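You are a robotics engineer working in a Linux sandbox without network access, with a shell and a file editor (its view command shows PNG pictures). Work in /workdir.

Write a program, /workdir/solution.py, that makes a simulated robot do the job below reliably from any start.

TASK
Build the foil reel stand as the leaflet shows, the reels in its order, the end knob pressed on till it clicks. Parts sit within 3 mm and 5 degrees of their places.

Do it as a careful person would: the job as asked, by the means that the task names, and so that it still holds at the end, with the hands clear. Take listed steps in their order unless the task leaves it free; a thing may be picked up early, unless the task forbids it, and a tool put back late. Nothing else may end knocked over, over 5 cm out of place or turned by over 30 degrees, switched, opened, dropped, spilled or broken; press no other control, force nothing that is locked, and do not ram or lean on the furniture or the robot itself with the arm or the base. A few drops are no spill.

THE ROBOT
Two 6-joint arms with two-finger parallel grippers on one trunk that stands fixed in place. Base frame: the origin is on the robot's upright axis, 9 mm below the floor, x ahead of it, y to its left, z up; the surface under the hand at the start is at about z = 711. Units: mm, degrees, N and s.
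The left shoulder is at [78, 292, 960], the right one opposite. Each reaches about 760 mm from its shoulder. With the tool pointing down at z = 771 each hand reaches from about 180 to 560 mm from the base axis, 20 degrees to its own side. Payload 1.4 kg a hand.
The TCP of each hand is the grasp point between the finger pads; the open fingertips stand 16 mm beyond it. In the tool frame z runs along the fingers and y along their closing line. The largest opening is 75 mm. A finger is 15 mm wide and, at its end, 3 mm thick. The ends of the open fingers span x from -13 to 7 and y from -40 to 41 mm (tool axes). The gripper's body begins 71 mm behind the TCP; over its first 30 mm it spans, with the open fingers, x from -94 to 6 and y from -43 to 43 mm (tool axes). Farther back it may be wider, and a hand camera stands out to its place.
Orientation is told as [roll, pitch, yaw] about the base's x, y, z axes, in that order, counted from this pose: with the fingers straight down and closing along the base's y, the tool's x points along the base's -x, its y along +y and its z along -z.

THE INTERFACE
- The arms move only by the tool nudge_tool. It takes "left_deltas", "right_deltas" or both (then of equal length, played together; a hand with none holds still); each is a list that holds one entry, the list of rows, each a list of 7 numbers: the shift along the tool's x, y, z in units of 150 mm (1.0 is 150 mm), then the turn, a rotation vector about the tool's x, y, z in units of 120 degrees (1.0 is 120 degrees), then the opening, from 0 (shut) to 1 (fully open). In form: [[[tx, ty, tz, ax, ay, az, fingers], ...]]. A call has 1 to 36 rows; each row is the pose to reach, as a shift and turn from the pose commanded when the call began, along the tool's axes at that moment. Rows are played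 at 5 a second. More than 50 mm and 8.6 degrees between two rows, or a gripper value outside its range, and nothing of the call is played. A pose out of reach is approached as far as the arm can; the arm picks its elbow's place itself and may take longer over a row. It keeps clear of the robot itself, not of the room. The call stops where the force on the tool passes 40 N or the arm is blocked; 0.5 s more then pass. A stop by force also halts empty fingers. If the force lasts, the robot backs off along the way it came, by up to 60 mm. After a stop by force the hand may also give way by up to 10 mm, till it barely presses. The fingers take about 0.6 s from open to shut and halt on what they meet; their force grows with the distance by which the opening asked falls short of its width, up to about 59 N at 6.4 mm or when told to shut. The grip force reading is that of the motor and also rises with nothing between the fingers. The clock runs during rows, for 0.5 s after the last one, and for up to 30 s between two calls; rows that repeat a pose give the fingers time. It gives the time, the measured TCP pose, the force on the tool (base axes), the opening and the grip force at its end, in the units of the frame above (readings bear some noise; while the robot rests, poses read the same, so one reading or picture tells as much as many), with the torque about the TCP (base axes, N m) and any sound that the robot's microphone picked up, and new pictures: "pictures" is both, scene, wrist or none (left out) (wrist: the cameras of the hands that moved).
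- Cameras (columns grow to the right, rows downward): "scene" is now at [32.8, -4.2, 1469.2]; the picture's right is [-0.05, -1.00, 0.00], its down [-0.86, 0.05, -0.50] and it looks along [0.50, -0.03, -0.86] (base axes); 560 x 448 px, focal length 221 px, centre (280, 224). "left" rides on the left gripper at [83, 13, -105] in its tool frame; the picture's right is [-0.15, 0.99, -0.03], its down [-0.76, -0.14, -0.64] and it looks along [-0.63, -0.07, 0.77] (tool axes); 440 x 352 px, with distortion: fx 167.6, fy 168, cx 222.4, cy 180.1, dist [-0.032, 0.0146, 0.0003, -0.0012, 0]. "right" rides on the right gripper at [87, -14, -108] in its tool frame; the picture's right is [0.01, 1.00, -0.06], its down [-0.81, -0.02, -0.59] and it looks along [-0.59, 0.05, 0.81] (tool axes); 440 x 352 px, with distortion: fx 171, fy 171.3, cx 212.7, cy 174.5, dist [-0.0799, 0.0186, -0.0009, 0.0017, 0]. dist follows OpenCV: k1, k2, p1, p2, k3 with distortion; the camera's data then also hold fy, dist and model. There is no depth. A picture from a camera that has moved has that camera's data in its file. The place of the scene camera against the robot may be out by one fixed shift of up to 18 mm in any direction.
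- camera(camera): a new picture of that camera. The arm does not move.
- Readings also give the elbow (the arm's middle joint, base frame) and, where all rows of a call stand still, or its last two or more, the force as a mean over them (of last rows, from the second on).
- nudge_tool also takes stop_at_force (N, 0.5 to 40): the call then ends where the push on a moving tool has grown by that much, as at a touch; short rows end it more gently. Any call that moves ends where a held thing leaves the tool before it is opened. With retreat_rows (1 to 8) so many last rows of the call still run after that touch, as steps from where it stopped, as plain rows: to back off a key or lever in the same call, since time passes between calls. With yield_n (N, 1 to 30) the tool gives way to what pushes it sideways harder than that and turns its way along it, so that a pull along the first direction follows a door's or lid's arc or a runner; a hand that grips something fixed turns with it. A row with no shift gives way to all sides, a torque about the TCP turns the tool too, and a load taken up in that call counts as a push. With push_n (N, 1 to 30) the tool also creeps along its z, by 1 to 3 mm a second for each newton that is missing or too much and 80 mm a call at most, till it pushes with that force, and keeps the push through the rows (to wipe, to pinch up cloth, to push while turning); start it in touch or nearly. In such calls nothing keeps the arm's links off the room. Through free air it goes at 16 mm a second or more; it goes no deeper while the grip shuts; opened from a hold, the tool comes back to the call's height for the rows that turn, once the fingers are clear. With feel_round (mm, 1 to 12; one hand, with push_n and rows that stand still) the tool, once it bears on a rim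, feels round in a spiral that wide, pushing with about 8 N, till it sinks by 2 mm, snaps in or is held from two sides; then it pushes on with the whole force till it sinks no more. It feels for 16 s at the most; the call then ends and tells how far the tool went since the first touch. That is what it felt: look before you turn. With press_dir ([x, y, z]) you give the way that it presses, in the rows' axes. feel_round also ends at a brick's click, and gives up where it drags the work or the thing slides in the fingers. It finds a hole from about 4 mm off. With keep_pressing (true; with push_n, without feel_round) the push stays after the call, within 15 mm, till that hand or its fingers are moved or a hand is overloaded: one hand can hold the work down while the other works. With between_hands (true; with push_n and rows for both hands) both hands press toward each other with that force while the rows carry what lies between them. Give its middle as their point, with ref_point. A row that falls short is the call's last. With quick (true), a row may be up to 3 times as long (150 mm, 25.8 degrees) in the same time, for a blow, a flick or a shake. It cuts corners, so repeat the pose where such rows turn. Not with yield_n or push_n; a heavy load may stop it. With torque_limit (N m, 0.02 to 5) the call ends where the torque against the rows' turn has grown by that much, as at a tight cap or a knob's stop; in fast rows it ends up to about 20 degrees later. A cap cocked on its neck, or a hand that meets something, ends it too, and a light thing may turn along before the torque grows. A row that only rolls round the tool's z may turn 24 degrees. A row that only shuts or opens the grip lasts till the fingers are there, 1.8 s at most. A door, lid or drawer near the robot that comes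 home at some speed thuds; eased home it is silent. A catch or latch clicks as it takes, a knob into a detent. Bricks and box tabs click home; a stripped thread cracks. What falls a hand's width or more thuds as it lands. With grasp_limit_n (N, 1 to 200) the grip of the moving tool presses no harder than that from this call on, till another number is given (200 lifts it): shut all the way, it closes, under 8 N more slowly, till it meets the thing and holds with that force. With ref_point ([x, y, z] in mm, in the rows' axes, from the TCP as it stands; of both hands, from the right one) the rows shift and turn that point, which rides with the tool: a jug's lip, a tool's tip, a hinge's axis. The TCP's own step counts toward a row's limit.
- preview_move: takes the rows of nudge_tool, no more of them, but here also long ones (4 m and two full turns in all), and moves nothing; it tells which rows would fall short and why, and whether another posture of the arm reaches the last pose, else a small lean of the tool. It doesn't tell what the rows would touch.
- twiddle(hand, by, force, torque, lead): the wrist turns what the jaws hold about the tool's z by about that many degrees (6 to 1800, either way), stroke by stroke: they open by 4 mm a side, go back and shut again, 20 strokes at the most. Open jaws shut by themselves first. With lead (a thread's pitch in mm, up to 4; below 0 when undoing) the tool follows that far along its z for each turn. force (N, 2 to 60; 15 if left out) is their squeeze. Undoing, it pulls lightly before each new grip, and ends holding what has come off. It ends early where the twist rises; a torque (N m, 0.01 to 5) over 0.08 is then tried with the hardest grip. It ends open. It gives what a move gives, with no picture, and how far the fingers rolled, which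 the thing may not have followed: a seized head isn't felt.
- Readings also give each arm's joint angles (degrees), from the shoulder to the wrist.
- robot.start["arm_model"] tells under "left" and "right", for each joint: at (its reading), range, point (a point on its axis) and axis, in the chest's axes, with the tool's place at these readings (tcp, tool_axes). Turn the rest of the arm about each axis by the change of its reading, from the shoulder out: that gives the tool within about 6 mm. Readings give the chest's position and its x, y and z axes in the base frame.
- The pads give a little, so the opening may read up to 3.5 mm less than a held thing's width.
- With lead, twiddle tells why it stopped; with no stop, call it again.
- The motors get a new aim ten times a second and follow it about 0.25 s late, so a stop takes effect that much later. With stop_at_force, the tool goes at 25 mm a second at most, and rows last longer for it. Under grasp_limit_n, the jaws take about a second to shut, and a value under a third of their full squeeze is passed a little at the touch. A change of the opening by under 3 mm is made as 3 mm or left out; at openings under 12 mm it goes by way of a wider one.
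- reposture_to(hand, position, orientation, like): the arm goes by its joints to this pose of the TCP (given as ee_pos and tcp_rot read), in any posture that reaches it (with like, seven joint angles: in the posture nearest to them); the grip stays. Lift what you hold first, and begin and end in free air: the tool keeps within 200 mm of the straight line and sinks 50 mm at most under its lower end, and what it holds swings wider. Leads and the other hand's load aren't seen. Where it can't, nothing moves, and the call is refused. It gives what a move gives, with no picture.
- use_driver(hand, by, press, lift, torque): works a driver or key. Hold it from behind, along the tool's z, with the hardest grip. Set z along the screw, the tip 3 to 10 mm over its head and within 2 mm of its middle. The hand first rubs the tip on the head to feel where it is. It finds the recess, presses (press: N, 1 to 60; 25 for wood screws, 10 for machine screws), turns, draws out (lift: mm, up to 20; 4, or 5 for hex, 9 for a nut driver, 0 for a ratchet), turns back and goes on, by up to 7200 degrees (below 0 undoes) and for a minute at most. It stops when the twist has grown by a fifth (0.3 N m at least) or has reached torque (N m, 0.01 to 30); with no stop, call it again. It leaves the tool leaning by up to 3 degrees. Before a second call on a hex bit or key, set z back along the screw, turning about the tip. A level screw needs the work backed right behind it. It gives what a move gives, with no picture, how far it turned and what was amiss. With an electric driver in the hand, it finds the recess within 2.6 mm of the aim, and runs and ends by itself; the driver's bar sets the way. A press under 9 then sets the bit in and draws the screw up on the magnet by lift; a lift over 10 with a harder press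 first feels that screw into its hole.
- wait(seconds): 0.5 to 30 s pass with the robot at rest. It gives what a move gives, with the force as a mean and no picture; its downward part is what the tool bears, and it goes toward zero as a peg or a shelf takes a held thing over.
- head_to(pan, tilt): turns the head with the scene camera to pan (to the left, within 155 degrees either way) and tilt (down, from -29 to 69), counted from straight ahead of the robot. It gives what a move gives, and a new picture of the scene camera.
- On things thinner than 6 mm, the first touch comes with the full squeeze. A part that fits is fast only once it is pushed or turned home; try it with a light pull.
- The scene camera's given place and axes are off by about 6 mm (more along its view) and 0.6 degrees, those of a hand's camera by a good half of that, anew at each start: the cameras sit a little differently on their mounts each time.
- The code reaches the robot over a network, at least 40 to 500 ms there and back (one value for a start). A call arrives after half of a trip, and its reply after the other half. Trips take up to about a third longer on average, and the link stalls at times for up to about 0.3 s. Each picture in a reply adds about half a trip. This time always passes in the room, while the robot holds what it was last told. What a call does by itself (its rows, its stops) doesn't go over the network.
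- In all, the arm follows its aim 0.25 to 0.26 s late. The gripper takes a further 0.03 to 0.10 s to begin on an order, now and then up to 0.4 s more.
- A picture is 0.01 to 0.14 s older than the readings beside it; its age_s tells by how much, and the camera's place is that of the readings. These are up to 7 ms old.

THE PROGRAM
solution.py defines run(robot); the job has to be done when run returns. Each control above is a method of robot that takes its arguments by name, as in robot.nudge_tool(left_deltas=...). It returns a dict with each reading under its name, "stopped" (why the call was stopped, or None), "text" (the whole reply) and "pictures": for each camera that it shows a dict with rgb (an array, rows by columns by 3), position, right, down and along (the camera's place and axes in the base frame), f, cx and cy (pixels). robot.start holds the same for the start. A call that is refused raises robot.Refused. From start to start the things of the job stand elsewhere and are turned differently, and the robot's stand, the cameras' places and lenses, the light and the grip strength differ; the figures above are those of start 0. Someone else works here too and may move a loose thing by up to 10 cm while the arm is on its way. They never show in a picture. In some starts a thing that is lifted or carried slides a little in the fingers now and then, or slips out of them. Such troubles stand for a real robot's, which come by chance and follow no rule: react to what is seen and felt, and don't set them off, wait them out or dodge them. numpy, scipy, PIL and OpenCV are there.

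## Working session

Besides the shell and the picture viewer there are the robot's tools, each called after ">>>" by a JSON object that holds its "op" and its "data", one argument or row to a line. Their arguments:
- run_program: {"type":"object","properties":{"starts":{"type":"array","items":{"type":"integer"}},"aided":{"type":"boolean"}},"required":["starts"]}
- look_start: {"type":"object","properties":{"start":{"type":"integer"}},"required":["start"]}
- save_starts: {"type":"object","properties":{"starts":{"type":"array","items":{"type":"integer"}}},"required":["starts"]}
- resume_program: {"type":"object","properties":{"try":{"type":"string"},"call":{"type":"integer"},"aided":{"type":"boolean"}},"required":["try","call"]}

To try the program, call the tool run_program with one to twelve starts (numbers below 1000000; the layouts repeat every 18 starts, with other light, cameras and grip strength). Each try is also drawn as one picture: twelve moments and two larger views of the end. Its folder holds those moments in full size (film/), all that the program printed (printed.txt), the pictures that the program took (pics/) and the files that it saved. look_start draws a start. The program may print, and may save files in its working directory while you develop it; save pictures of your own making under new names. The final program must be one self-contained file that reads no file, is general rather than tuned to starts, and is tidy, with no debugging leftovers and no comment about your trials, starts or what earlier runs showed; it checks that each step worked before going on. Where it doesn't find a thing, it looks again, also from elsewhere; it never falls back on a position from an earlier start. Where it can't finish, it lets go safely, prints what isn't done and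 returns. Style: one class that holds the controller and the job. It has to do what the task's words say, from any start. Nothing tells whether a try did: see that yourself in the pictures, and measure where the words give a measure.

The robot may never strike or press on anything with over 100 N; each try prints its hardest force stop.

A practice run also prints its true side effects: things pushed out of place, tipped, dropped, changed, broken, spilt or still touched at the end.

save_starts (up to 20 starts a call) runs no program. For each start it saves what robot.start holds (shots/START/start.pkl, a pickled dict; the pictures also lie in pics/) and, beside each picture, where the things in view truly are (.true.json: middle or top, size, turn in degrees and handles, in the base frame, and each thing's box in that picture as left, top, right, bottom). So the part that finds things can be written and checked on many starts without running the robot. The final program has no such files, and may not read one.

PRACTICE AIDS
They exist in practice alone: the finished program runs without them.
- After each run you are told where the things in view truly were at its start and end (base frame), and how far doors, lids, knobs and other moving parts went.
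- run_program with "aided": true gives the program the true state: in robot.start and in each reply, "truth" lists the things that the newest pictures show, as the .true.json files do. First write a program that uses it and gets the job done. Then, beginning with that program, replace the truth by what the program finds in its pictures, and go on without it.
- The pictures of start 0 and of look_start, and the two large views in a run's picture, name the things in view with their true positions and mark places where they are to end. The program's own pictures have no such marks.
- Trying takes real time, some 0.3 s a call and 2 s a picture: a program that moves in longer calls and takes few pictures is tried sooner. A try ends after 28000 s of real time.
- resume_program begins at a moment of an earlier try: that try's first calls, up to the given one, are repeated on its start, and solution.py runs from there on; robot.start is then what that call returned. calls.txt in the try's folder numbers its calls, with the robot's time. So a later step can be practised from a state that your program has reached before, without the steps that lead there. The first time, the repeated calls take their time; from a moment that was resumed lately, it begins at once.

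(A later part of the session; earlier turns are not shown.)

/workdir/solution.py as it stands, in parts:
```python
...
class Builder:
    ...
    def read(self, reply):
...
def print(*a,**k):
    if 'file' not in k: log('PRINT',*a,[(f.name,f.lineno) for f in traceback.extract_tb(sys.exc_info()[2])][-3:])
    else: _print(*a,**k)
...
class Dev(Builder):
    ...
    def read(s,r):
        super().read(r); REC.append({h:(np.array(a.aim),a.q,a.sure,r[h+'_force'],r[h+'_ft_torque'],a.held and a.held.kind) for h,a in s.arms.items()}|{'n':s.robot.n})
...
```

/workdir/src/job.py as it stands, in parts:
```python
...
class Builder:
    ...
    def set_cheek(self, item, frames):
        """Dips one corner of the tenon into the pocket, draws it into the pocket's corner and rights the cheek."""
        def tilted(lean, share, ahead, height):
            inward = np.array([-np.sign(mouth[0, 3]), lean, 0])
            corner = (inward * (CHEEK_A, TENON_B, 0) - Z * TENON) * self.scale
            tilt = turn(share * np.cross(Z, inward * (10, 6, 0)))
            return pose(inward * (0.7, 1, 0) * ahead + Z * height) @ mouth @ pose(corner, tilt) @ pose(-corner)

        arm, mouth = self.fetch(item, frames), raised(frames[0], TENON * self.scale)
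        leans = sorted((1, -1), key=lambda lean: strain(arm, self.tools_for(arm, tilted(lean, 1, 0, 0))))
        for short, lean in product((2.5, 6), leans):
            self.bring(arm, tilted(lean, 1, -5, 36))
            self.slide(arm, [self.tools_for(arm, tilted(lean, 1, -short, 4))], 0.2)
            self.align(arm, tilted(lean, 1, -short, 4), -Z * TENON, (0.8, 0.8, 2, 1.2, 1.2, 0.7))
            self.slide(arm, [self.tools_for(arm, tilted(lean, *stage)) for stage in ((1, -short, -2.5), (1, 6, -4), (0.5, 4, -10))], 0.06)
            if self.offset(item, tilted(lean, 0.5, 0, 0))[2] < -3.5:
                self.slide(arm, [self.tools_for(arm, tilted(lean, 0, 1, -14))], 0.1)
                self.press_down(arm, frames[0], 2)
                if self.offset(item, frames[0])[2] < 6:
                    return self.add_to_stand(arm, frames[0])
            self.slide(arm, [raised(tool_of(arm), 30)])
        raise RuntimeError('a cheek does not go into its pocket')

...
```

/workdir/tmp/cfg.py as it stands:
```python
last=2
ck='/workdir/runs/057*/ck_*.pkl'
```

>>> {"op": "resume_program", "data": {
  "try": "057_start175",
  "call": 53,
  "aided": true
}}

```text
start 175: the program ran to its end; ended at 214 s after 39 calls; force stops 0; side effects: the hand isn't clear of reel cheek; picture: runs/058_start175/film.png
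truly, at the start (base frame, mm): reel stand base middle [571.0, -132.0, 726.0], turned -11.0 degrees; stand cheek middle [576.0, 202.0, 770.0], turned -87.0 degrees; stand cheek middle [580.0, 133.0, 770.0], turned -87.0 degrees; red foil reel middle [429.0, 47.0, 745.0], turned 102.0 degrees; silver foil reel middle [420.0, 233.0, 745.0], turned 90.0 degrees; copper foil reel middle [426.0, 109.0, 745.0], turned 102.0 degrees; dark foil reel middle [423.0, 171.0, 745.0], turned 102.0 degrees; steel spindle middle [415.0, -290.0, 732.0], turned -4.0 degrees; top bar middle [345.0, -189.0, 720.0], turned 85.0 degrees; blue end knob middle [405.0, -86.0, 728.0], turned 93.0 degrees
truly, at the end (base frame, mm): reel stand base middle [526.0, -32.0, 726.0], turned -99.0 degrees; stand cheek middle [536.0, 39.0, 770.0], turned -99.0 degrees; stand cheek middle [516.0, -103.0, 770.0], turned -99.0 degrees; red foil reel middle [429.0, 47.0, 745.0], turned 102.0 degrees; silver foil reel middle [420.0, 233.0, 745.0], turned 90.0 degrees; copper foil reel middle [426.0, 109.0, 745.0], turned 102.0 degrees; dark foil reel middle [423.0, 171.0, 745.0], turned 102.0 degrees; steel spindle middle [415.0, -290.0, 732.0], turned -4.0 degrees; top bar middle [345.0, -189.0, 720.0], turned 85.0 degrees; blue end knob middle [405.0, -86.0, 728.0], turned 93.0 degrees; leaflet middle [831.0, -14.0, 852.0], turned -87.0 degrees
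```

```bash
cd /workdir && ./lg 175 60 | cut -c1-150; tail -12 runs/057_start175/log.txt | cut -c1-150
```

```text
runs/058_start175
 /workdir/runs/057_start175/ck_53.pkl
 == CK 53 cheek 1 t 132.1
 53 offset cheek [-243.1 27.5 -0.2 0 0 -168.8]
 56 fit cheek 0.81/60 0.82/59 [0.8 0.2 0.1 0 0 1.3]
 59 settle [-0.8 -0.6 -1.2 0.3 0.2 -0.3] 2 ->0.9
 60 fingers left 0 14.8 55.1 [-0.1 -0.1 0 ]
 63 fit cheek 0.94/69 [-1.7 0.6 -0.3 0.2 -1.6 0.1]
 63 fit base 0.95/211 [0 -0.6 0.1 0 0 0 ]
 67 settle [0.2 1.9 -1.9 0.5 0.5 -0.2] 3 ->0.8
 68 slide [2.3 3.8 5 1.2 -0.7 -0.1]
 68 offset cheek [0.1 0.9 -4.7 1.2 -0.7 -0.1]
 70 slide [-0.2 1.3 2.9 0.3 -0.2 -0.1]
 71 offset cheek [-0.1 1.1 2.3 0.2 -0.2 -0.1]
 72 fingers left 29.8 30.0 0.0 [0.1 0.3 -0.3]
 74 fit base 0.95/135 [-0.2 -0.2 0.3 0 0 0 ]
 74 fit cheek 0.99/62 [-0.4 0.1 0.5 -0.3 0 -0.2]
 74 offset cheek [-0.4 0.1 0.5 -0.3 0 -0.2]
 == CK 74 cheek 2 t 178.4
 74 offset cheek [-167.2 14.6 -0.3 0.1 0 -168.6]
 76 fit cheek 0.97/67 [0.5 0.3 0.3 0 0 0.7]
 78 settle [-2 0.8 -0.7 0 0.4 -0.3] 1 ->0.8
 79 fingers left 0 14.8 55.1 [0 -0.1 0 ]
 83 fit cheek 0.88/75 0.89/76 0.75/76 0.51/67 0.44/74 [-0.5 0.5 0.3 0.1 -0.5 -0.1]
 83 fit base 0.86/273 0.86/273 [-0.3 -0.1 0.1 0 0 0 ]
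 84 settle [-0.7 0 1 0 0.1 -0.1] 0 ->1.1
 85 slide [-1.8 3.1 3.2 0.8 0.3 0.5]
 85 offset cheek [0.7 -0.2 -6.8 0.8 0.3 0.5]
 88 offset cheek [0.7 -0.2 0.1 0.1 0.1 -0.4]
 89 fingers left 29.8 30.0 0.0 [-0.3 0.6 -1.3]
 91 fit base 0.84/187 0.83/187 [-0.5 -0.3 0.4 0 0 0 ]
 91 fit cheek 0.99/66 [0.5 0 0 0.1 -0.1 0.4]
 91 offset cheek [0.5 0 0 0.1 -0.1 0.4]
 == CK 91 red t 213.5
 322 fit base 0.82/280 0.82/281 [-0.   0.4 -0.1  0.   0.  -0.2]
 325 settle [ 0.4  2.3  0.7  0.1  0.1 -0.1] 2 ->1.1
 326 slide [-1.6 -4.3 11.3 -0.8  1.   0.1]
 326 offset cheek [ 0.5 -0.9  1.5 -0.8  1.   0.1]
 PRINT Trouble: a cheek does not go into its pocket [('persist', 2003), ('set_part', 2018), ('set_cheek', 1756)]
 330 fit cheek 0.91/104 [ 0.3  0.1 -0.2 -0.1  1.1  0.2]
 331 slide [ 0.7  9.5 22.8  2.5 -0.   0. ]
 332 fingers left 30.2 30.0 0.0 [ 1.7  0.3 -1.9]
 334 fit cheek 0.60/56 0.59/50 [ 1.7  6.   0.  -0.  -0.   0.7]
 334 recover
 == CK 334 recover t 707.2
 PRINT Not done. Not fitted: cheek 2, red, dark, copper, silver, spindle, knob, bar []
```

```bash
cd /workdir && sed -i 's/product((2.5, 6), leans)/product((3.5, 7), leans)/' src/job.py && cat src/parts.py src/find.py
```

```text
# Models of the parts at full size; a start's parts are these times one scale. In the stand's frame
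# x runs from the knob to the spindle's head, z is up, and the green edge lies at -y.
BASE_A, BASE_B, BASE_TOP, STRIPE, STRIPE_LOW = 105.0, 55.0, 20.0, 49.0, 12.0
RAIL_TOP, RAIL_IN, RAIL_OUT, RAIL_END = 30.0, 16.0, 24.0, 64.0
POCKET_X, POCKET_A, POCKET_B, TENON_B = 73.5, 8.8, 20.8, 20.0
CHEEK_A, CHEEK_B, TENON, CHEEK_TOP, PEG_TOP, PEG_R, HOLE_Z, HOLE_R = 8.0, 28.0, 16.0, 78.0, 96.0, 4.0, 36.0, 6.9
REEL_R, REEL_HALF, CORE_R, BORE_R = 28.0, 15.0, 11.3, 7.5
SHAFT, SHAFT_R, HEAD, HEAD_R, CONE = 180.0, 6.0, 24.0, 13.0, 8.0
KNOB_HALF, KNOB_R, SOCKET_R = 11.0, 13.0, 6.3
BAR_A, BAR_B, BAR_C, EYE_R = 92.0, 13.0, 9.0, 5.0
SHEET = pose((0, 0, 6), turn(X * 60))
COLOURS = {
    'cloth': (185, 185, 186), 'brown': (112, 82, 62), 'pocket': (42, 30, 20), 'green': (72, 136, 65), 'wood': (198, 176, 126),
    'hole': (80, 65, 42), 'yellow': (215, 196, 130), 'red': (110, 14, 28), 'copper': (130, 58, 18), 'dark': (54, 27, 15),
    'silver': (140, 141, 141), 'core': (130, 98, 66), 'blue': (50, 80, 144), 'socket': (18, 35, 70), 'black': (45, 46, 46),
    'steel': (161, 162, 162), 'hand': (65, 65, 66), 'paper': (222, 222, 205), 'ink': (72, 50, 36)}
MATERIALS = list(COLOURS)
REELS = ('red', 'copper', 'dark', 'silver')
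ROUND = (*REELS, 'knob', 'spindle')


def solid(material, corners, lines=(), rings=(), tube=None, painted=False):
    """A convex body with the edges that show on it; a painted one only colours a surface."""
    corners = np.array(corners, float)
    planes = np.unique(ConvexHull(corners).equations.round(6), axis=0)
    return SimpleNamespace(material=MATERIALS.index(material), corners=corners, planes=planes, lines=list(lines), rings=list(rings),
                           tube=tube, painted=painted, middle=corners.mean(0),
                           radius=norm(corners - corners.mean(0), axis=1).max())


def box(material, xs, ys, zs, painted=False, plain=False):
    corners = np.array([[x, y, z] for x in xs for y in ys for z in zs], float)
    pairs = [(a, b) for a in range(8) for b in range(a) if a ^ b in (1, 2, 4) and not (painted and (a & b & 1) == 0)]
    return solid(material, corners, [] if plain else [(corners[a], corners[b]) for a, b in pairs], painted=painted)


def circle(centre, axis, radius, count):
    first = unit(np.cross(axis, Y))
    angles = np.arange(count)[:, None] * 2 * np.pi / count
    return centre + radius * (np.cos(angles) * first + np.sin(angles) * np.cross(axis, first))


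def rod(material, start, end, radius, end_radius=None, painted=False, rims=(0, 1)):
    ends, radii = np.array([start, end], float), (radius, end_radius or radius)
    axis = unit(ends[1] - ends[0])
    corners = np.vstack([circle(at, axis, r, 32 if radius > 20 else 20) for at, r in zip(ends, radii)])
    return solid(material, corners, rings=[(ends[k], axis, radii[k]) for k in rims], tube=None if painted else (ends, radii), painted=painted)


def bore(material, half, radius, middle=(0, 0, 0), axis=X):
    return rod(material, middle - half * axis, middle + half * axis, radius, painted=True)


def shape_of(kind):
    if kind == 'base':
        shape = [box('brown', (-105, 105), (-BASE_B, BASE_B), (0, BASE_TOP)),
                 box('green', (-104.9, 104.9), (-BASE_B - 0.05, -STRIPE), (STRIPE_LOW, BASE_TOP + 0.05), True, True)]
        shape[1].lines = [(np.array([-104, -STRIPE, BASE_TOP]), np.array([104, -STRIPE, BASE_TOP]))]
        for s in (-1, 1):
            shape += [box('brown', (-RAIL_END, RAIL_END), (s * RAIL_IN, s * RAIL_OUT), (BASE_TOP, RAIL_TOP)),
                      box('pocket', (s * POCKET_X - POCKET_A, s * POCKET_X + POCKET_A), (-POCKET_B, POCKET_B), (19, BASE_TOP + 0.05), True)]
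        return shape
    if kind == 'cheek':
        return [box('wood', (-CHEEK_A, CHEEK_A), (-CHEEK_B, CHEEK_B), (0, CHEEK_TOP)),
                box('wood', (-CHEEK_A, CHEEK_A), (-TENON_B, TENON_B), (2 - TENON, 0)),
                box('wood', (2 - CHEEK_A, CHEEK_A - 2), (2 - TENON_B, TENON_B - 2), (-TENON, 0)),
                rod('wood', Z * CHEEK_TOP, Z * (PEG_TOP - 3), PEG_R, rims=()),
                rod('wood', Z * (PEG_TOP - 3), Z * PEG_TOP, PEG_R, 2.0, rims=(1,)), bore('hole', CHEEK_A + 0.05, HOLE_R, Z * HOLE_Z)]
    if kind in REELS:
        return [rod(kind, -X * REEL_HALF, X * REEL_HALF, REEL_R), bore('core', REEL_HALF + 0.05, CORE_R), bore('pocket', REEL_HALF + 0.1, BORE_R)]
    if kind == 'spindle':
        return [rod('steel', -X * (SHAFT - CONE), X * 0, SHAFT_R, rims=(1,)), rod('black', X * 0, X * HEAD, HEAD_R),
                rod('steel', -X * (SHAFT - CONE), -X * SHAFT, SHAFT_R, 2.4, rims=(1,))]
    if kind == 'knob':
        return [rod('blue', -X * KNOB_HALF, X * KNOB_HALF, KNOB_R), rod('socket', X * 0, X * (KNOB_HALF + 0.05), SOCKET_R, painted=True, rims=(1,))]
    if kind == 'bar':
        return [box('yellow', (-BAR_A, BAR_A), (-BAR_B, BAR_B), (-BAR_C, BAR_C))] + [bore('hole', BAR_C + 0.05, EYE_R, X * s * POCKET_X, Z) for s in (-1, 1)]
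    if kind == 'leaflet':
        flat = [box('paper', (-215, 215), (0, 308), (-2, 0)), box('ink', (108, 200), (42, 90), (-1, 0.05), True)]
        return [solid(MATERIALS[body.material], carry(SHEET, body.corners), carry(SHEET, body.lines), painted=body.painted) for body in flat]
    if kind == 'trunk':
        return [box('hand', (-70, 165), (-415, 415), (845, 895))]
    if kind == 'cheek rack':
        return [box('black', (-60, 60), (-35, 35), (0, 20))]
    if kind == 'reel rack':
        return [box('black', (-134, 134), (-26, 26), (0, 4))] + [box('black', (-134, 134), (s * 18, s * 26), (4, 12.5)) for s in (-1, 1)]
    if kind == 'knob rack':
        return [box('black', (-16, 16), (-16.5, 16.5), (0, 3))] + [box('black', (-16, 16), (s * 9.5, s * 16.5), (3, 8.5)) for s in (-1, 1)]
    return [box('black', (-197, 12), (-16, 16), (0, 4))] + [
        box('black', (x - 6, x + 6), (s * 6.5, s * 16), (4, 21)) for x in (-117, -33) for s in (-1, 1)]


def finger_shape(gap, side):
    """One finger in the tool's frame: its pointed end, its middle and its root."""
    def corners(*rows):
        return np.array([[x, side * (gap / 2 + y), z] for z, near, far, thick in rows for x in (near, far) for y in (0, thick)])

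    tip, pad, neck, root, heel = (16, 5, -3, 3.2), (-13, 8, -26, 6.5), (-40, 10, -49, 15.5), (-55, 12, -92, 23), (-68, 12, -92, 23)
    return [solid('hand', corners(tip, pad)), solid('hand', corners(pad, neck)), solid('hand', corners(neck, root, heel))]


def hand_shape(gap):
    return finger_shape(gap, 1) + finger_shape(gap, -1) + [
        box('hand', (-94, 3), (-43, 43), (-95, -71), plain=True), box('hand', (-45, 11), (-gap / 2 - 22, 38 - gap / 2), (-76, -63), plain=True),
        solid('hand', rod('hand', (-44, 0, -95), (-44, 0, -200), 31).corners)]


def thing(kind, frame, scale=1.0):
    return SimpleNamespace(kind=kind, pose=frame, scale=scale, shape=shape_of(kind))


def at_rest(kind, scale, on_edge=False):
    """A thing's pose as it lies on the table."""
    if kind == 'cheek':
        return pose(Z * CHEEK_B * scale, turn(X * 90)) if on_edge else pose(Z * CHEEK_A * scale, turn(Y * 90))
    if kind == 'spindle':
        return pose((Z * HEAD_R - X * HEAD / 2) * scale, turn(Y * -2.3))
    return pose(Z * scale * {'bar': BAR_C, 'knob': KNOB_R}.get(kind, REEL_R * (kind in REELS)))


def placed(item):
    """The matrix that takes a model's points to the table's frame."""
    return item.pose @ np.diag([item.scale] * 3 + [1.0])


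def cast(items, origin, directions):
    """For each unit ray: the distance to the first surface, its material, and the number of its thing."""
    distance = origin[2] / np.maximum(-directions[:, 2], 1e-6)
    material, owner = np.zeros(len(directions), int), np.full(len(directions), -1)
    for number, item in enumerate(items):
        start, along = carry(inverse(item.pose), origin) / item.scale, directions @ item.pose[:3, :3]
        for body in item.shape:
            offset = body.middle - start
            near = np.nonzero(offset @ offset - (along @ offset) ** 2 < body.radius ** 2)[0]
            if len(near) == 0:
                continue
            rate = along[near] @ body.planes[:, :3].T
            reach = -item.scale * (body.planes[:, :3] @ start + body.planes[:, 3]) / np.where(rate == 0, 1e-12, rate)
            enter, leave = np.where(rate < 0, reach, -np.inf).max(1), np.where(rate >= 0, reach, np.inf).min(1)
            hit = (enter < leave) & (enter > 0) & (enter < distance[near])
            distance[near[hit]], material[near[hit]], owner[near[hit]] = enter[hit], body.material, number
    return distance, material, owner


def shown(view, items, pixels):
    """What the rays of these pixels meet."""
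    return [found.reshape(pixels.shape[:-1]) for found in cast(items, view.pose[:3, 3], unit(rays(view, pixels)) @ view.pose[:3, :3].T)]


def edge_points(item, eye, spacing):
    """Points on a thing's edges and outlines as seen from eye, with the edges' directions."""
    eye = carry(inverse(item.pose), eye) / item.scale
    points, tangents = [], []
    for body in item.shape:
        lines = list(body.lines)
        if body.tube:
            ends, radii = body.tube
            axis = unit(ends[1] - ends[0])
            across = np.cross(axis, eye - ends[0])
            away = norm(across)
            cosine = (radii[0] + (radii[1] - radii[0]) * ((eye - ends[0]) @ axis) / norm(ends[1] - ends[0])) / max(away, 1e-6)
            if abs(cosine) < 0.95:
                outward = [cosine * np.cross(across, axis) / away + s * np.sqrt(1 - cosine ** 2) * across / away for s in (-1, 1)]
                lines += [(ends[0] + radii[0] * out, ends[1] + radii[1] * out) for out in outward]
        for start, end in lines:
            count = max(1, int(norm(end - start) / spacing))
            points.append(start + (np.arange(count)[:, None] + 0.5) / count * (end - start))
            tangents.append(np.tile(unit(end - start), (count, 1)))
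        for centre, axis, radius in body.rings:
            points.append(circle(centre, axis, radius, max(8, int(8 * radius / spacing))))
            tangents.append(np.cross(axis, points[-1] - centre) / radius)
    return carry(placed(item), np.vstack(points)), np.vstack(tangents) @ item.pose[:3, :3].T



# Finding things: the colours of all views are laid on level planes and matched with a thing's footprint.
# A footprint lists patches: materials, height, middle, half size and weight.
LOG_OPPONENT = np.array([[0.333, 0.333, 0.333], [0.707, -0.707, 0], [0.408, 0.408, -0.816]], np.float32)
CELL = 3.0
GRID = np.stack(np.meshgrid(np.arange(100, 1060, CELL), np.arange(-760, 680, CELL), indexing='ij'), -1)
IN_REACH = norm(np.abs(GRID) - (60, 300), axis=2) < 720
RACK_SLOTS = (-93, -31, 31, 93)


def stands_out(materials, height, half, middle=(0, 0), weight=1.0):
    return [(materials, height, middle, half, weight), (materials, height, middle, np.add(half, 20), -0.8 * weight)]


def printed(material, places, weight):
    return [(material, z, (x, y), (8, 4), weight) for x, y, z in carry(SHEET, np.c_[places, np.zeros(len(places))])]


FOOTPRINTS = {
    'base': stands_out('brown', 15, (98, 50)) + [('green', 17, (0, -51), (95, 4), 0.5)],
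    'bar': stands_out('yellow', 12, (87, 11)),
    'knob rack': stands_out('blue', 17, (10, 10)),
    'spindle': stands_out('black', 15, (10, 10)),
    'cheek rack': stands_out('black', 8, (56, 32), weight=0.4) + [
        patch for x in (-34, 34) for z in (40, 85) for patch in stands_out('wood', z, (6, 24), (x, 0), 0.2)],
    'reel rack': stands_out('black', 5, (128, 24), weight=0.8) + [
        patch for x in RACK_SLOTS for patch in stands_out('red copper dark', 42, (11, 20), (x, 0), 0.35)],
    'spindle rack': stands_out('black', 3, (100, 15), (-90, 0), 2.0) + [('black', 22, (12, 0), (10, 10), 0.3), ('steel', 22, (-88, 0), (80, 4), 0.15)],
    'leaflet': printed('blue', [(-169, 62), (-118, 128)], 0.2) + printed('ink', [(-154, 195), (30, 50), (154, 83), (154, 50)], 0.1) + printed(
        'paper', [(-160, 160), (154, 160), (50, 115), (154, 115), (50, 20), (154, 20)], 0.05)}


def likeness(view, material):
    """How well each pixel's colour suits a material, from 0 to 1."""
    if material not in view.likeness:
        wanted = LOG_OPPONENT @ np.log(np.array(COLOURS[material]) + 15.0)
        hue, tint = unit(wanted[1:]), norm(wanted[1:])
        scales = np.array([0.25 + 0.3 * tint, 0.05 + 0.22 * tint, 0.03 + 0.15 * tint])
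        axes = np.array([[1, 0, 0], [0, hue[0], hue[1]], [0, -hue[1], hue[0]]]) / scales[:, None]
        apart = (((np.log(view.even + 15) @ LOG_OPPONENT.T - wanted) @ axes.T) ** 2).sum(2)
        view.likeness[material] = (1 / (1 + (apart / 7) ** 3)).astype(np.float32)
    return view.likeness[material]


def unhidden(view, items):
    """The pixels in which none of these things shows."""
    return cv2.resize(np.float32(shown(view, items, pixel_grid(view, 4))[2] < 0), None, fx=4, fy=4)


def search(views, footprint, known, allowed, count=1):
    """The best places on the table for a footprint, with their scores, leaving out what known things hide."""
    masks = [unhidden(view, known + view.hands) for view in views]
    levels = {}
    for materials, height in {patch[:2] for patch in footprint}:
        total, weights = 0, 0.5
        for view, mask in zip(views, masks):
            pixels = project(view, np.dstack([GRID, np.full(GRID.shape[:2], height)]))
            weight = sample(mask, pixels) * in_picture(view, pixels) * (1 if view.state else 3)
            total = total + weight * sample(np.max([likeness(view, name) for name in materials.split()], 0), pixels)
            weights = weights + weight
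        levels[materials, height] = np.square(total / weights).astype(np.float32)
    reach = CELL * (1 + max(norm(np.abs(middle) + half) for _, _, middle, half, _ in footprint) // CELL)
    around = np.stack(np.meshgrid(*[np.arange(-reach, reach + 1, CELL)] * 2, indexing='ij'), -1)
    lopsided = np.sum([patch[2] for patch in footprint], 0).any()
    yaws, scores = np.arange(0, 360 if lopsided else 180, 5 if reach > 70 else 180), []
    for yaw in yaws:
        local, kernels = around @ turn(Z * yaw)[:2, :2], dict.fromkeys(levels, 0)
        for materials, height, middle, half, weight in footprint:
            inside = np.clip((half - np.abs(local - middle)) / CELL + 0.5, 0, 1).prod(2)
            kernels[materials, height] += weight * inside / inside.sum()
        scores.append(allowed * sum(cv2.filter2D(levels[key], -1, kernel, borderType=cv2.BORDER_CONSTANT) for key, kernel in kernels.items()))
    scores, found = np.array(scores), []
    for _ in range(count):
        k, i, j = np.unravel_index(scores.argmax(), scores.shape)
        found.append((scores[k, i, j], pose(np.r_[GRID[i, j], 0], turn(Z * yaws[k]))))
        scores[np.cos(np.radians(yaws - yaws[k])) > 0.8, max(i - 8, 0):i + 9, max(j - 8, 0):j + 9] = 0
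    return found


def table_depth(marks, items=()):
    """How far each cell of the grid lies inside the part of the table that these spots and things mark out."""
    inner = marks[[len(near) > 3 for near in cKDTree(marks).query_ball_point(marks, 36)]]
    feet = [carry(placed(item), item.shape[0].corners) for item in items]
    sides = ConvexHull(np.vstack([inner] + [corners[corners[:, 2] < 12, :2] for corners in feet])).equations
    return -(GRID @ sides[:, :2].T + sides[:, 2]).max(2)


def name_reels(colours):
    """Which reel has which of these four colours, and how well their differences bear that out (1 at best)."""
    models = np.array([COLOURS[name] for name in REELS]) @ OPPONENT.T
    order = list(max(permutations(range(4)), key=lambda order: (colours @ OPPONENT.T * models[list(order)]).sum()))
    first, second = np.triu_indices(4, 1)
    seen, wanted = (colours[first] - colours[second]) @ OPPONENT.T, models[order][first] - models[order][second]
    return [REELS[k] for k in order], ((seen * wanted).sum(1) / (wanted ** 2).sum(1)).min()


def colour_at(views, points):
    """The colour that most views from above show at these points."""
    views = [view for view in views if unit(view.pose[:3, 3] - points[0])[2] > 0.6]
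    pixels = [project(view, points) for view in views]
    return np.median(np.vstack([PALETTE[0]] + [sample(view.even, at)[in_picture(view, at)] for view, at in zip(views, pixels)]), 0)


def socket_score(views, frame):
    """How much darker than its rim the middle of a knob's face is, beyond what shade explains."""
    points, score = carry(frame, np.vstack([X * KNOB_HALF, circle(X * KNOB_HALF, X, 9.5, 8)])), 0.0
    for view in views:
        pixels, facing = project(view, points), unit(view.pose[:3, 3] - points[0]) @ frame[:3, 0]
        if facing > 0.25 and in_picture(view, pixels).all() and sample(likeness(view, 'blue'), pixels[1:]).mean() > 0.4:
            light = sample(view.even, pixels).mean(1) + 5
            score += facing * (0.85 - light[0] / np.median(light[1:]))
    return score


def face_socket(views, knob):
    knob.pose = max(knob.pose @ turned(Z, [0, 180]), key=lambda frame: socket_score(views, frame))


def group_of(kind, frame, scale, views):
    """The things, by name, that a footprint at this place stands for."""
    if not kind.endswith('rack'):
        return {kind: thing(kind, frame @ at_rest(kind, scale), scale)}
    members = {kind: (kind, 0, 0)}
    if kind == 'knob rack':
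        members['knob'] = ('knob', 0, 17.3 * scale)
    if kind == 'cheek rack':
        members.update({f'cheek {k + 1}': ('cheek', x * scale, 4 + TENON * scale) for k, x in enumerate((-35, 35))})
    if kind == 'spindle rack':
        members['spindle'] = ('spindle', 0, 21.2 * scale)
    if kind == 'reel rack':
        names, _ = name_reels(np.array([colour_at(views, carry(frame, [(x, y, z) for y, z in ((-20, 54), (-10, 61), (0, 62), (10, 61), (20, 54))])) for x in RACK_SLOTS]))
        members.update({name: (name, x, 34.6 * scale) for name, x in zip(names, RACK_SLOTS)})
    return {name: thing(sort, frame @ pose((x, 0, z)), scale) for name, (sort, x, z) in members.items()}


def find_group(views, kind, known, allowed, scale):
    """The things of this kind that the views bear out best, or an empty dict."""
    best, found = 0.0, {}
    small, yaws = kind == 'knob rack', {'knob rack': range(0, 180, 30), 'spindle': range(0, 360, 10)}.get(kind, [0])
    places = search(views, FOOTPRINTS[kind], known, allowed, 4 if kind.endswith('rack') and not small else 1)
    for (score, frame), yaw in product(places, yaws):
        group = group_of(kind, frame @ turned(Z, yaw), scale, views)
        items = list(group.values())
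        fit_things(views, items, known, spread_of(7, 7, 0, 0, 0, 12 if small else 3), 3 if kind in ('base', 'leaflet') else 1e-3)
        parts = [item for item in items if not item.kind.endswith('rack')]
        fits = [fit_things(views, [item], known + [other for other in items if other is not item],
                           spread_of(1.5, 1.5, 0.5 * (len(items) > 1), 0, 0, 1.5)) for item in parts]
        borne = score * sum(fit.share ** 2 * fit.count for fit in fits)
        if score > 0.15 and all(fit.share > 0.5 and fit.count > 30 for fit in fits) and borne > best:
            best, found = borne, group
    if 'knob' in found:
        face_socket(views, found['knob'])
    return found


def mark_strays(view, item, known):
    """Notes in a view how far off the known things lie, and which pixels suit a part better than them."""
    distance, material, _ = shown(view, known + view.hands, pixel_grid(view, 1))
    explained = np.maximum(np.choose(material, [likeness(view, name) for name in MATERIALS]), material >= MATERIALS.index('hand'))
    view.likeness['stray'] = blur(np.float32(likeness(view, MATERIALS[item.shape[0].material]) ** 2 * (1 - 0.6 * explained)), 0.8)
    view.distance = np.float32(distance)


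def stray_score(view, points):
    """How well points suit the part that is marked in a view; hidden ones suit it middlingly."""
    pixels = project(view, points)
    in_sight = in_picture(view, pixels) & (sample(view.distance, pixels) > norm(points - view.pose[:3, 3], axis=-1) - 4)
    return np.where(in_sight, sample(view.likeness['stray'], pixels), 0.3)


def find_loose(views, item, known, place):
    """Looks for a part near a place, however it lies there; tells whether it was found."""
    def merit(frames):
        return sum(stray_score(view, carry(frames.reshape(-1, 4, 4), points)).mean(1) for view in views).reshape(frames.shape[:-2])

    middle, random = item.shape[0].middle * item.scale, np.random.default_rng(0)
    points = 0.95 * (part_balls(item, 14)[:, :3] - middle)
    for view in views:
        mark_strays(view, item, known)
    frames = pose(place * [1, 1, 0] + random.uniform((-25, -25, 8), (25, 25, 55), (6000, 3)), turn(random.normal(0, 100, (6000, 3))))
    frames = frames[np.argsort(-merit(frames))[:24]]
    for step in np.geomspace(7, 0.5, 16):
        tries = moved(frames[:, None], random.normal(size=(24, 50, 6)) * step * (1, 1, 1, 2, 2, 2) * (np.arange(50) > 0)[:, None])
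        frames = tries[np.arange(24), merit(tries).argmax(1)]
    frames, best, found = frames[np.argsort(-merit(frames))], 0, item.pose
    for frame in [*frames[::3], *frames[0] @ turned(Y, [90, 180]), frames[0] @ turned(Z, 90)]:
        item.pose = frame @ pose(-middle)
        fit = fit_things(views, [item], known, spread_of(3, 3, 3, 5, 5, 5))
        if fit.share > 0.62 and fit.share ** 2 * fit.count > max(best, 20):
            best, found = fit.share ** 2 * fit.count, item.pose
    rolls = range(0, 360, 1 if item.kind in ROUND else 180 if item.kind == 'bar' else 360)
    item.pose = max(found @ turned(X, rolls), key=lambda frame: frame[2, 2])
    if best and item.kind == 'knob':
        face_socket(views, item)
    return best > 0


def read_order(views, leaflet, others):
    """The reels' order in the leaflet's third and seventh picture, and how clear it is."""
    readings = []
    for height, view in product((215.0, 79.0), views):
        places = [(31.5 + 12.2 * k, height - 2.8 * k, 0.5) for k in range(4)] + [(80, height + 28, 0.5)]
        pixels = project(view, carry(placed(leaflet) @ SHEET, places))
        free = cv2.erode(unhidden(view, others + view.hands), np.ones((9, 9)))
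        if in_picture(view, pixels, 2).all() and (sample(free, pixels) > 0.9).all():
            colours = sample(blur(view.rgb, max(0.3, norm(pixels[1] - pixels[0]) / 8)), pixels)
            readings.append(200 * colours[:4] / (colours[4] + 1))
    return name_reels(np.median(readings or np.zeros((1, 4, 3)), 0))


def gauge_reel(view, frame, scale, others):
    """How far along its axis a reel lies from this pose, by the two edges of its rim; None if that is hidden."""
    eye, xs = view.pose[:3, 3], np.arange(-27, 27.1, 0.25)
    outward = unit(carry(inverse(frame), eye) * [0, 1, 1]) @ turn(np.outer(np.arange(-50, 51, 5), X))
    points = carry(frame, scale * (xs[:, None, None] * X + REEL_R * outward))
    pixels, lines = project(view, points), (points - eye)[np.abs(xs) < 8].reshape(-1, 3)
    if not in_picture(view, pixels, 1).all() or (cast(others + view.hands, eye, unit(lines))[0] < norm(lines, axis=1) - 8).mean() > 0.25:
        return None
    colours = np.sqrt(sample(view.even, pixels)) @ OPPONENT.T
    steps = np.pad(np.median(norm(colours[4:] - colours[:-4], axis=2), 1), 2)
    shifts = xs[np.abs(xs) < 11]
    edges, inside = (np.interp([shifts - half, shifts + half], xs, steps) for half in (REEL_HALF, REEL_HALF - 2.5))
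    return scale * shifts[(edges / (inside + 3 * np.median(steps))).prod(0).argmax()]
```

```bash
cd /workdir && python3 build.py && cat build.py && awk 'length>140{print FILENAME":"FNR": "length}' src/*.py | wc -l; awk 'length>140{print FILENAME":"FNR":"$0}' src/*.py; python3 - <<'EOF'
import ast,re,collections
s=open('/workdir/solution.py').read(); t=ast.parse(s)
c=collections.Counter(re.findall(r'[A-Za-z_]\w*',s))
for n in ast.walk(t):
    if isinstance(n,ast.FunctionDef) and c[n.name]<2: print('unused fn',n.name)
    if isinstance(n,ast.Name) and isinstance(n.ctx,ast.Store) and c[n.id]<2: print('unused',n.id)
for f in ast.walk(t):
    if isinstance(f,ast.FunctionDef):
        st={n.id for n in ast.walk(f) if isinstance(n,ast.Name) and isinstance(n.ctx,ast.Store)}|{a.arg for a in f.args.args}
        ld={n.id for n in ast.walk(f) if isinstance(n,ast.Name) and isinstance(n.ctx,ast.Load)}
        if st-ld-{'_'}: print(f.name,st-ld-{'_'})
EOF
```

```text
2049 lines
import sys,os
s=''.join(open(f'/workdir/src/{f}.py').read() for f in 'kin cam dots parts fit find leaf plan job'.split() if os.path.exists(f'/workdir/src/{f}.py'))
for f in sys.argv[1:]: s+='\n\n'+(open(f).read() if f.endswith('.py') else f)
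open('/workdir/solution.py','w').write(s); compile(s,'solution.py','exec'); print(s.count('\n'),'lines')
26
src/find.py:29:    'spindle rack': stands_out('black', 3, (100, 15), (-90, 0), 2.0) + [('black', 22, (12, 0), (10, 10), 0.3), ('steel', 22, (-88, 0), (80, 4), 0.15)],
src/find.py:30:    'leaflet': printed('blue', [(-169, 62), (-118, 128)], 0.2) + printed('ink', [(-154, 195), (30, 50), (154, 83), (154, 50)], 0.1) + printed(
src/find.py:72:        scores.append(allowed * sum(cv2.filter2D(levels[key], -1, kernel, borderType=cv2.BORDER_CONSTANT) for key, kernel in kernels.items()))
src/find.py:132:        names, _ = name_reels(np.array([colour_at(views, carry(frame, [(x, y, z) for y, z in ((-20, 54), (-10, 61), (0, 62), (10, 61), (20, 54))])) for x in RACK_SLOTS]))
src/fit.py:65:    return dict(points=points, by_point=by_point, strength=strength, merit=strength * peak, at=at, weight=np.minimum(size, 1) * np.where(vague, 0.3, 1))
src/job.py:151:        paths = {hand: between(path, marks[hand] / marks[hand][-1], np.r_[0, np.cumsum(speeds)] / speeds.sum()) for hand, path in paths.items()}
src/job.py:165:            weight = np.kron(np.eye(2), np.eye(3) if axes is None else axes[:3, :3].T) @ lever(tool[:3, :3] @ point) / np.array(tolerance)[:, None]
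src/job.py:175:            if not self.play({arm.hand: aims_for(arm, rows, np.sign(step) * [rest, np.where(short, arm.kick, 1), np.where(short, rest, 1)])}):
src/job.py:185:        reply = self.robot.reposture_to(hand=arm.hand, position=tool[:3, 3].tolist(), orientation=angles.tolist(), like=np.insert(q, 2, 0).tolist())
src/job.py:739:        free_cost, free_site = choose_site(self.arms, {name: item for name, item in self.things.items() if item is not bar}, self.steps, self.depth)
src/parts.py:48:    return solid(material, corners, rings=[(ends[k], axis, radii[k]) for k in rims], tube=None if painted else (ends, radii), painted=painted)
src/parts.py:71:        return [rod(kind, -X * REEL_HALF, X * REEL_HALF, REEL_R), bore('core', REEL_HALF + 0.05, CORE_R), bore('pocket', REEL_HALF + 0.1, BORE_R)]
src/parts.py:76:        return [rod('blue', -X * KNOB_HALF, X * KNOB_HALF, KNOB_R), rod('socket', X * 0, X * (KNOB_HALF + 0.05), SOCKET_R, painted=True, rims=(1,))]
src/parts.py:78:        return [box('yellow', (-BAR_A, BAR_A), (-BAR_B, BAR_B), (-BAR_C, BAR_C))] + [bore('hole', BAR_C + 0.05, EYE_R, X * s * POCKET_X, Z) for s in (-1, 1)]
src/parts.py:81:        return [solid(MATERIALS[body.material], carry(SHEET, body.corners), carry(SHEET, body.lines), painted=body.painted) for body in flat]
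src/parts.py:105:        box('hand', (-94, 3), (-43, 43), (-95, -71), plain=True), box('hand', (-45, 11), (-gap / 2 - 22, 38 - gap / 2), (-76, -63), plain=True),
src/plan.py:6:HANDLING = {'base': (200, 2.8, 55, 0, 25), 'cheek': (200, 0.5, 68, 0, 35), 'spindle': (200, 1.2, 45, 12, 30), 'knob': (200, 0.1, 45, -12, 25),
src/plan.py:19:    balls += list(product((-82, -63, -44, -25, -6), (-31, -10, 10, 31), [-83], [13])) + list(product(range(-84, 8, 15), range(-30, 31, 15), [-71], [8]))
src/plan.py:21:        near, far, radius = (np.interp(-z, (-16, 13, 40, 55), column) for column in ((7, 8, 10, 12), (-8, -26, -49, -92), (1.6, 3.2, 7.5, 11.5)))
src/plan.py:45:    balls = [np.dstack([carry(foot, links), np.full(links.shape[:2], 42)]), carry_balls(foot @ tools, hand_balls(max(arm.gap, arm.opening)))]
src/plan.py:133:    rows = [((x, 0, 10), 0, pitch, 2 * REEL_R, (pitch / 40 + 0.2) ** 2) for x, pitch in zip((5, 3.5, 2.5, 1.5, 0.5, 0.5, 3), range(20, -41, -10))]
src/plan.py:138:        rows += [((s * (BASE_A - wall / 2), 0, BASE_TOP + 3), yaw, pitch, wall, 1.5) for s, yaw, pitch in product((-1, 1), (-90, 90), (-10, -25, -40))]
src/plan.py:152:        rows += [((0, -16, z), 90, pitch, 2 * CHEEK_A, (90 - z) / 50) for z, pitch in product((62, 40, 18), (-52, -62, -75, -95, -115, -135))]
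src/plan.py:181:    steps += [(order[k], x, TROUGH_Z, aside * X + 4 * Z, aside * X + 105 * Z) for k, x, aside in ((0, -50.3, 8), (3, 50.3, -8), (2, 20, -9), (1, -15, 0))]
src/plan.py:227:    tools = base.pose @ np.array([pose(base.scale * np.array([-97, y, BASE_TOP]), tool_axes(*angles)) for y, *angles in rows]) @ pose((-6, 0, -16))
src/plan.py:265:    rough = costs + move_costs(arms, item, approach(item, item.pose), places, obstacles) + move_costs(fitters, resting, frames, places, obstacles)
unused fn __init__
unused fn set_cheek
unused fn set_spindle
unused fn set_knob
unused fn set_bar
```

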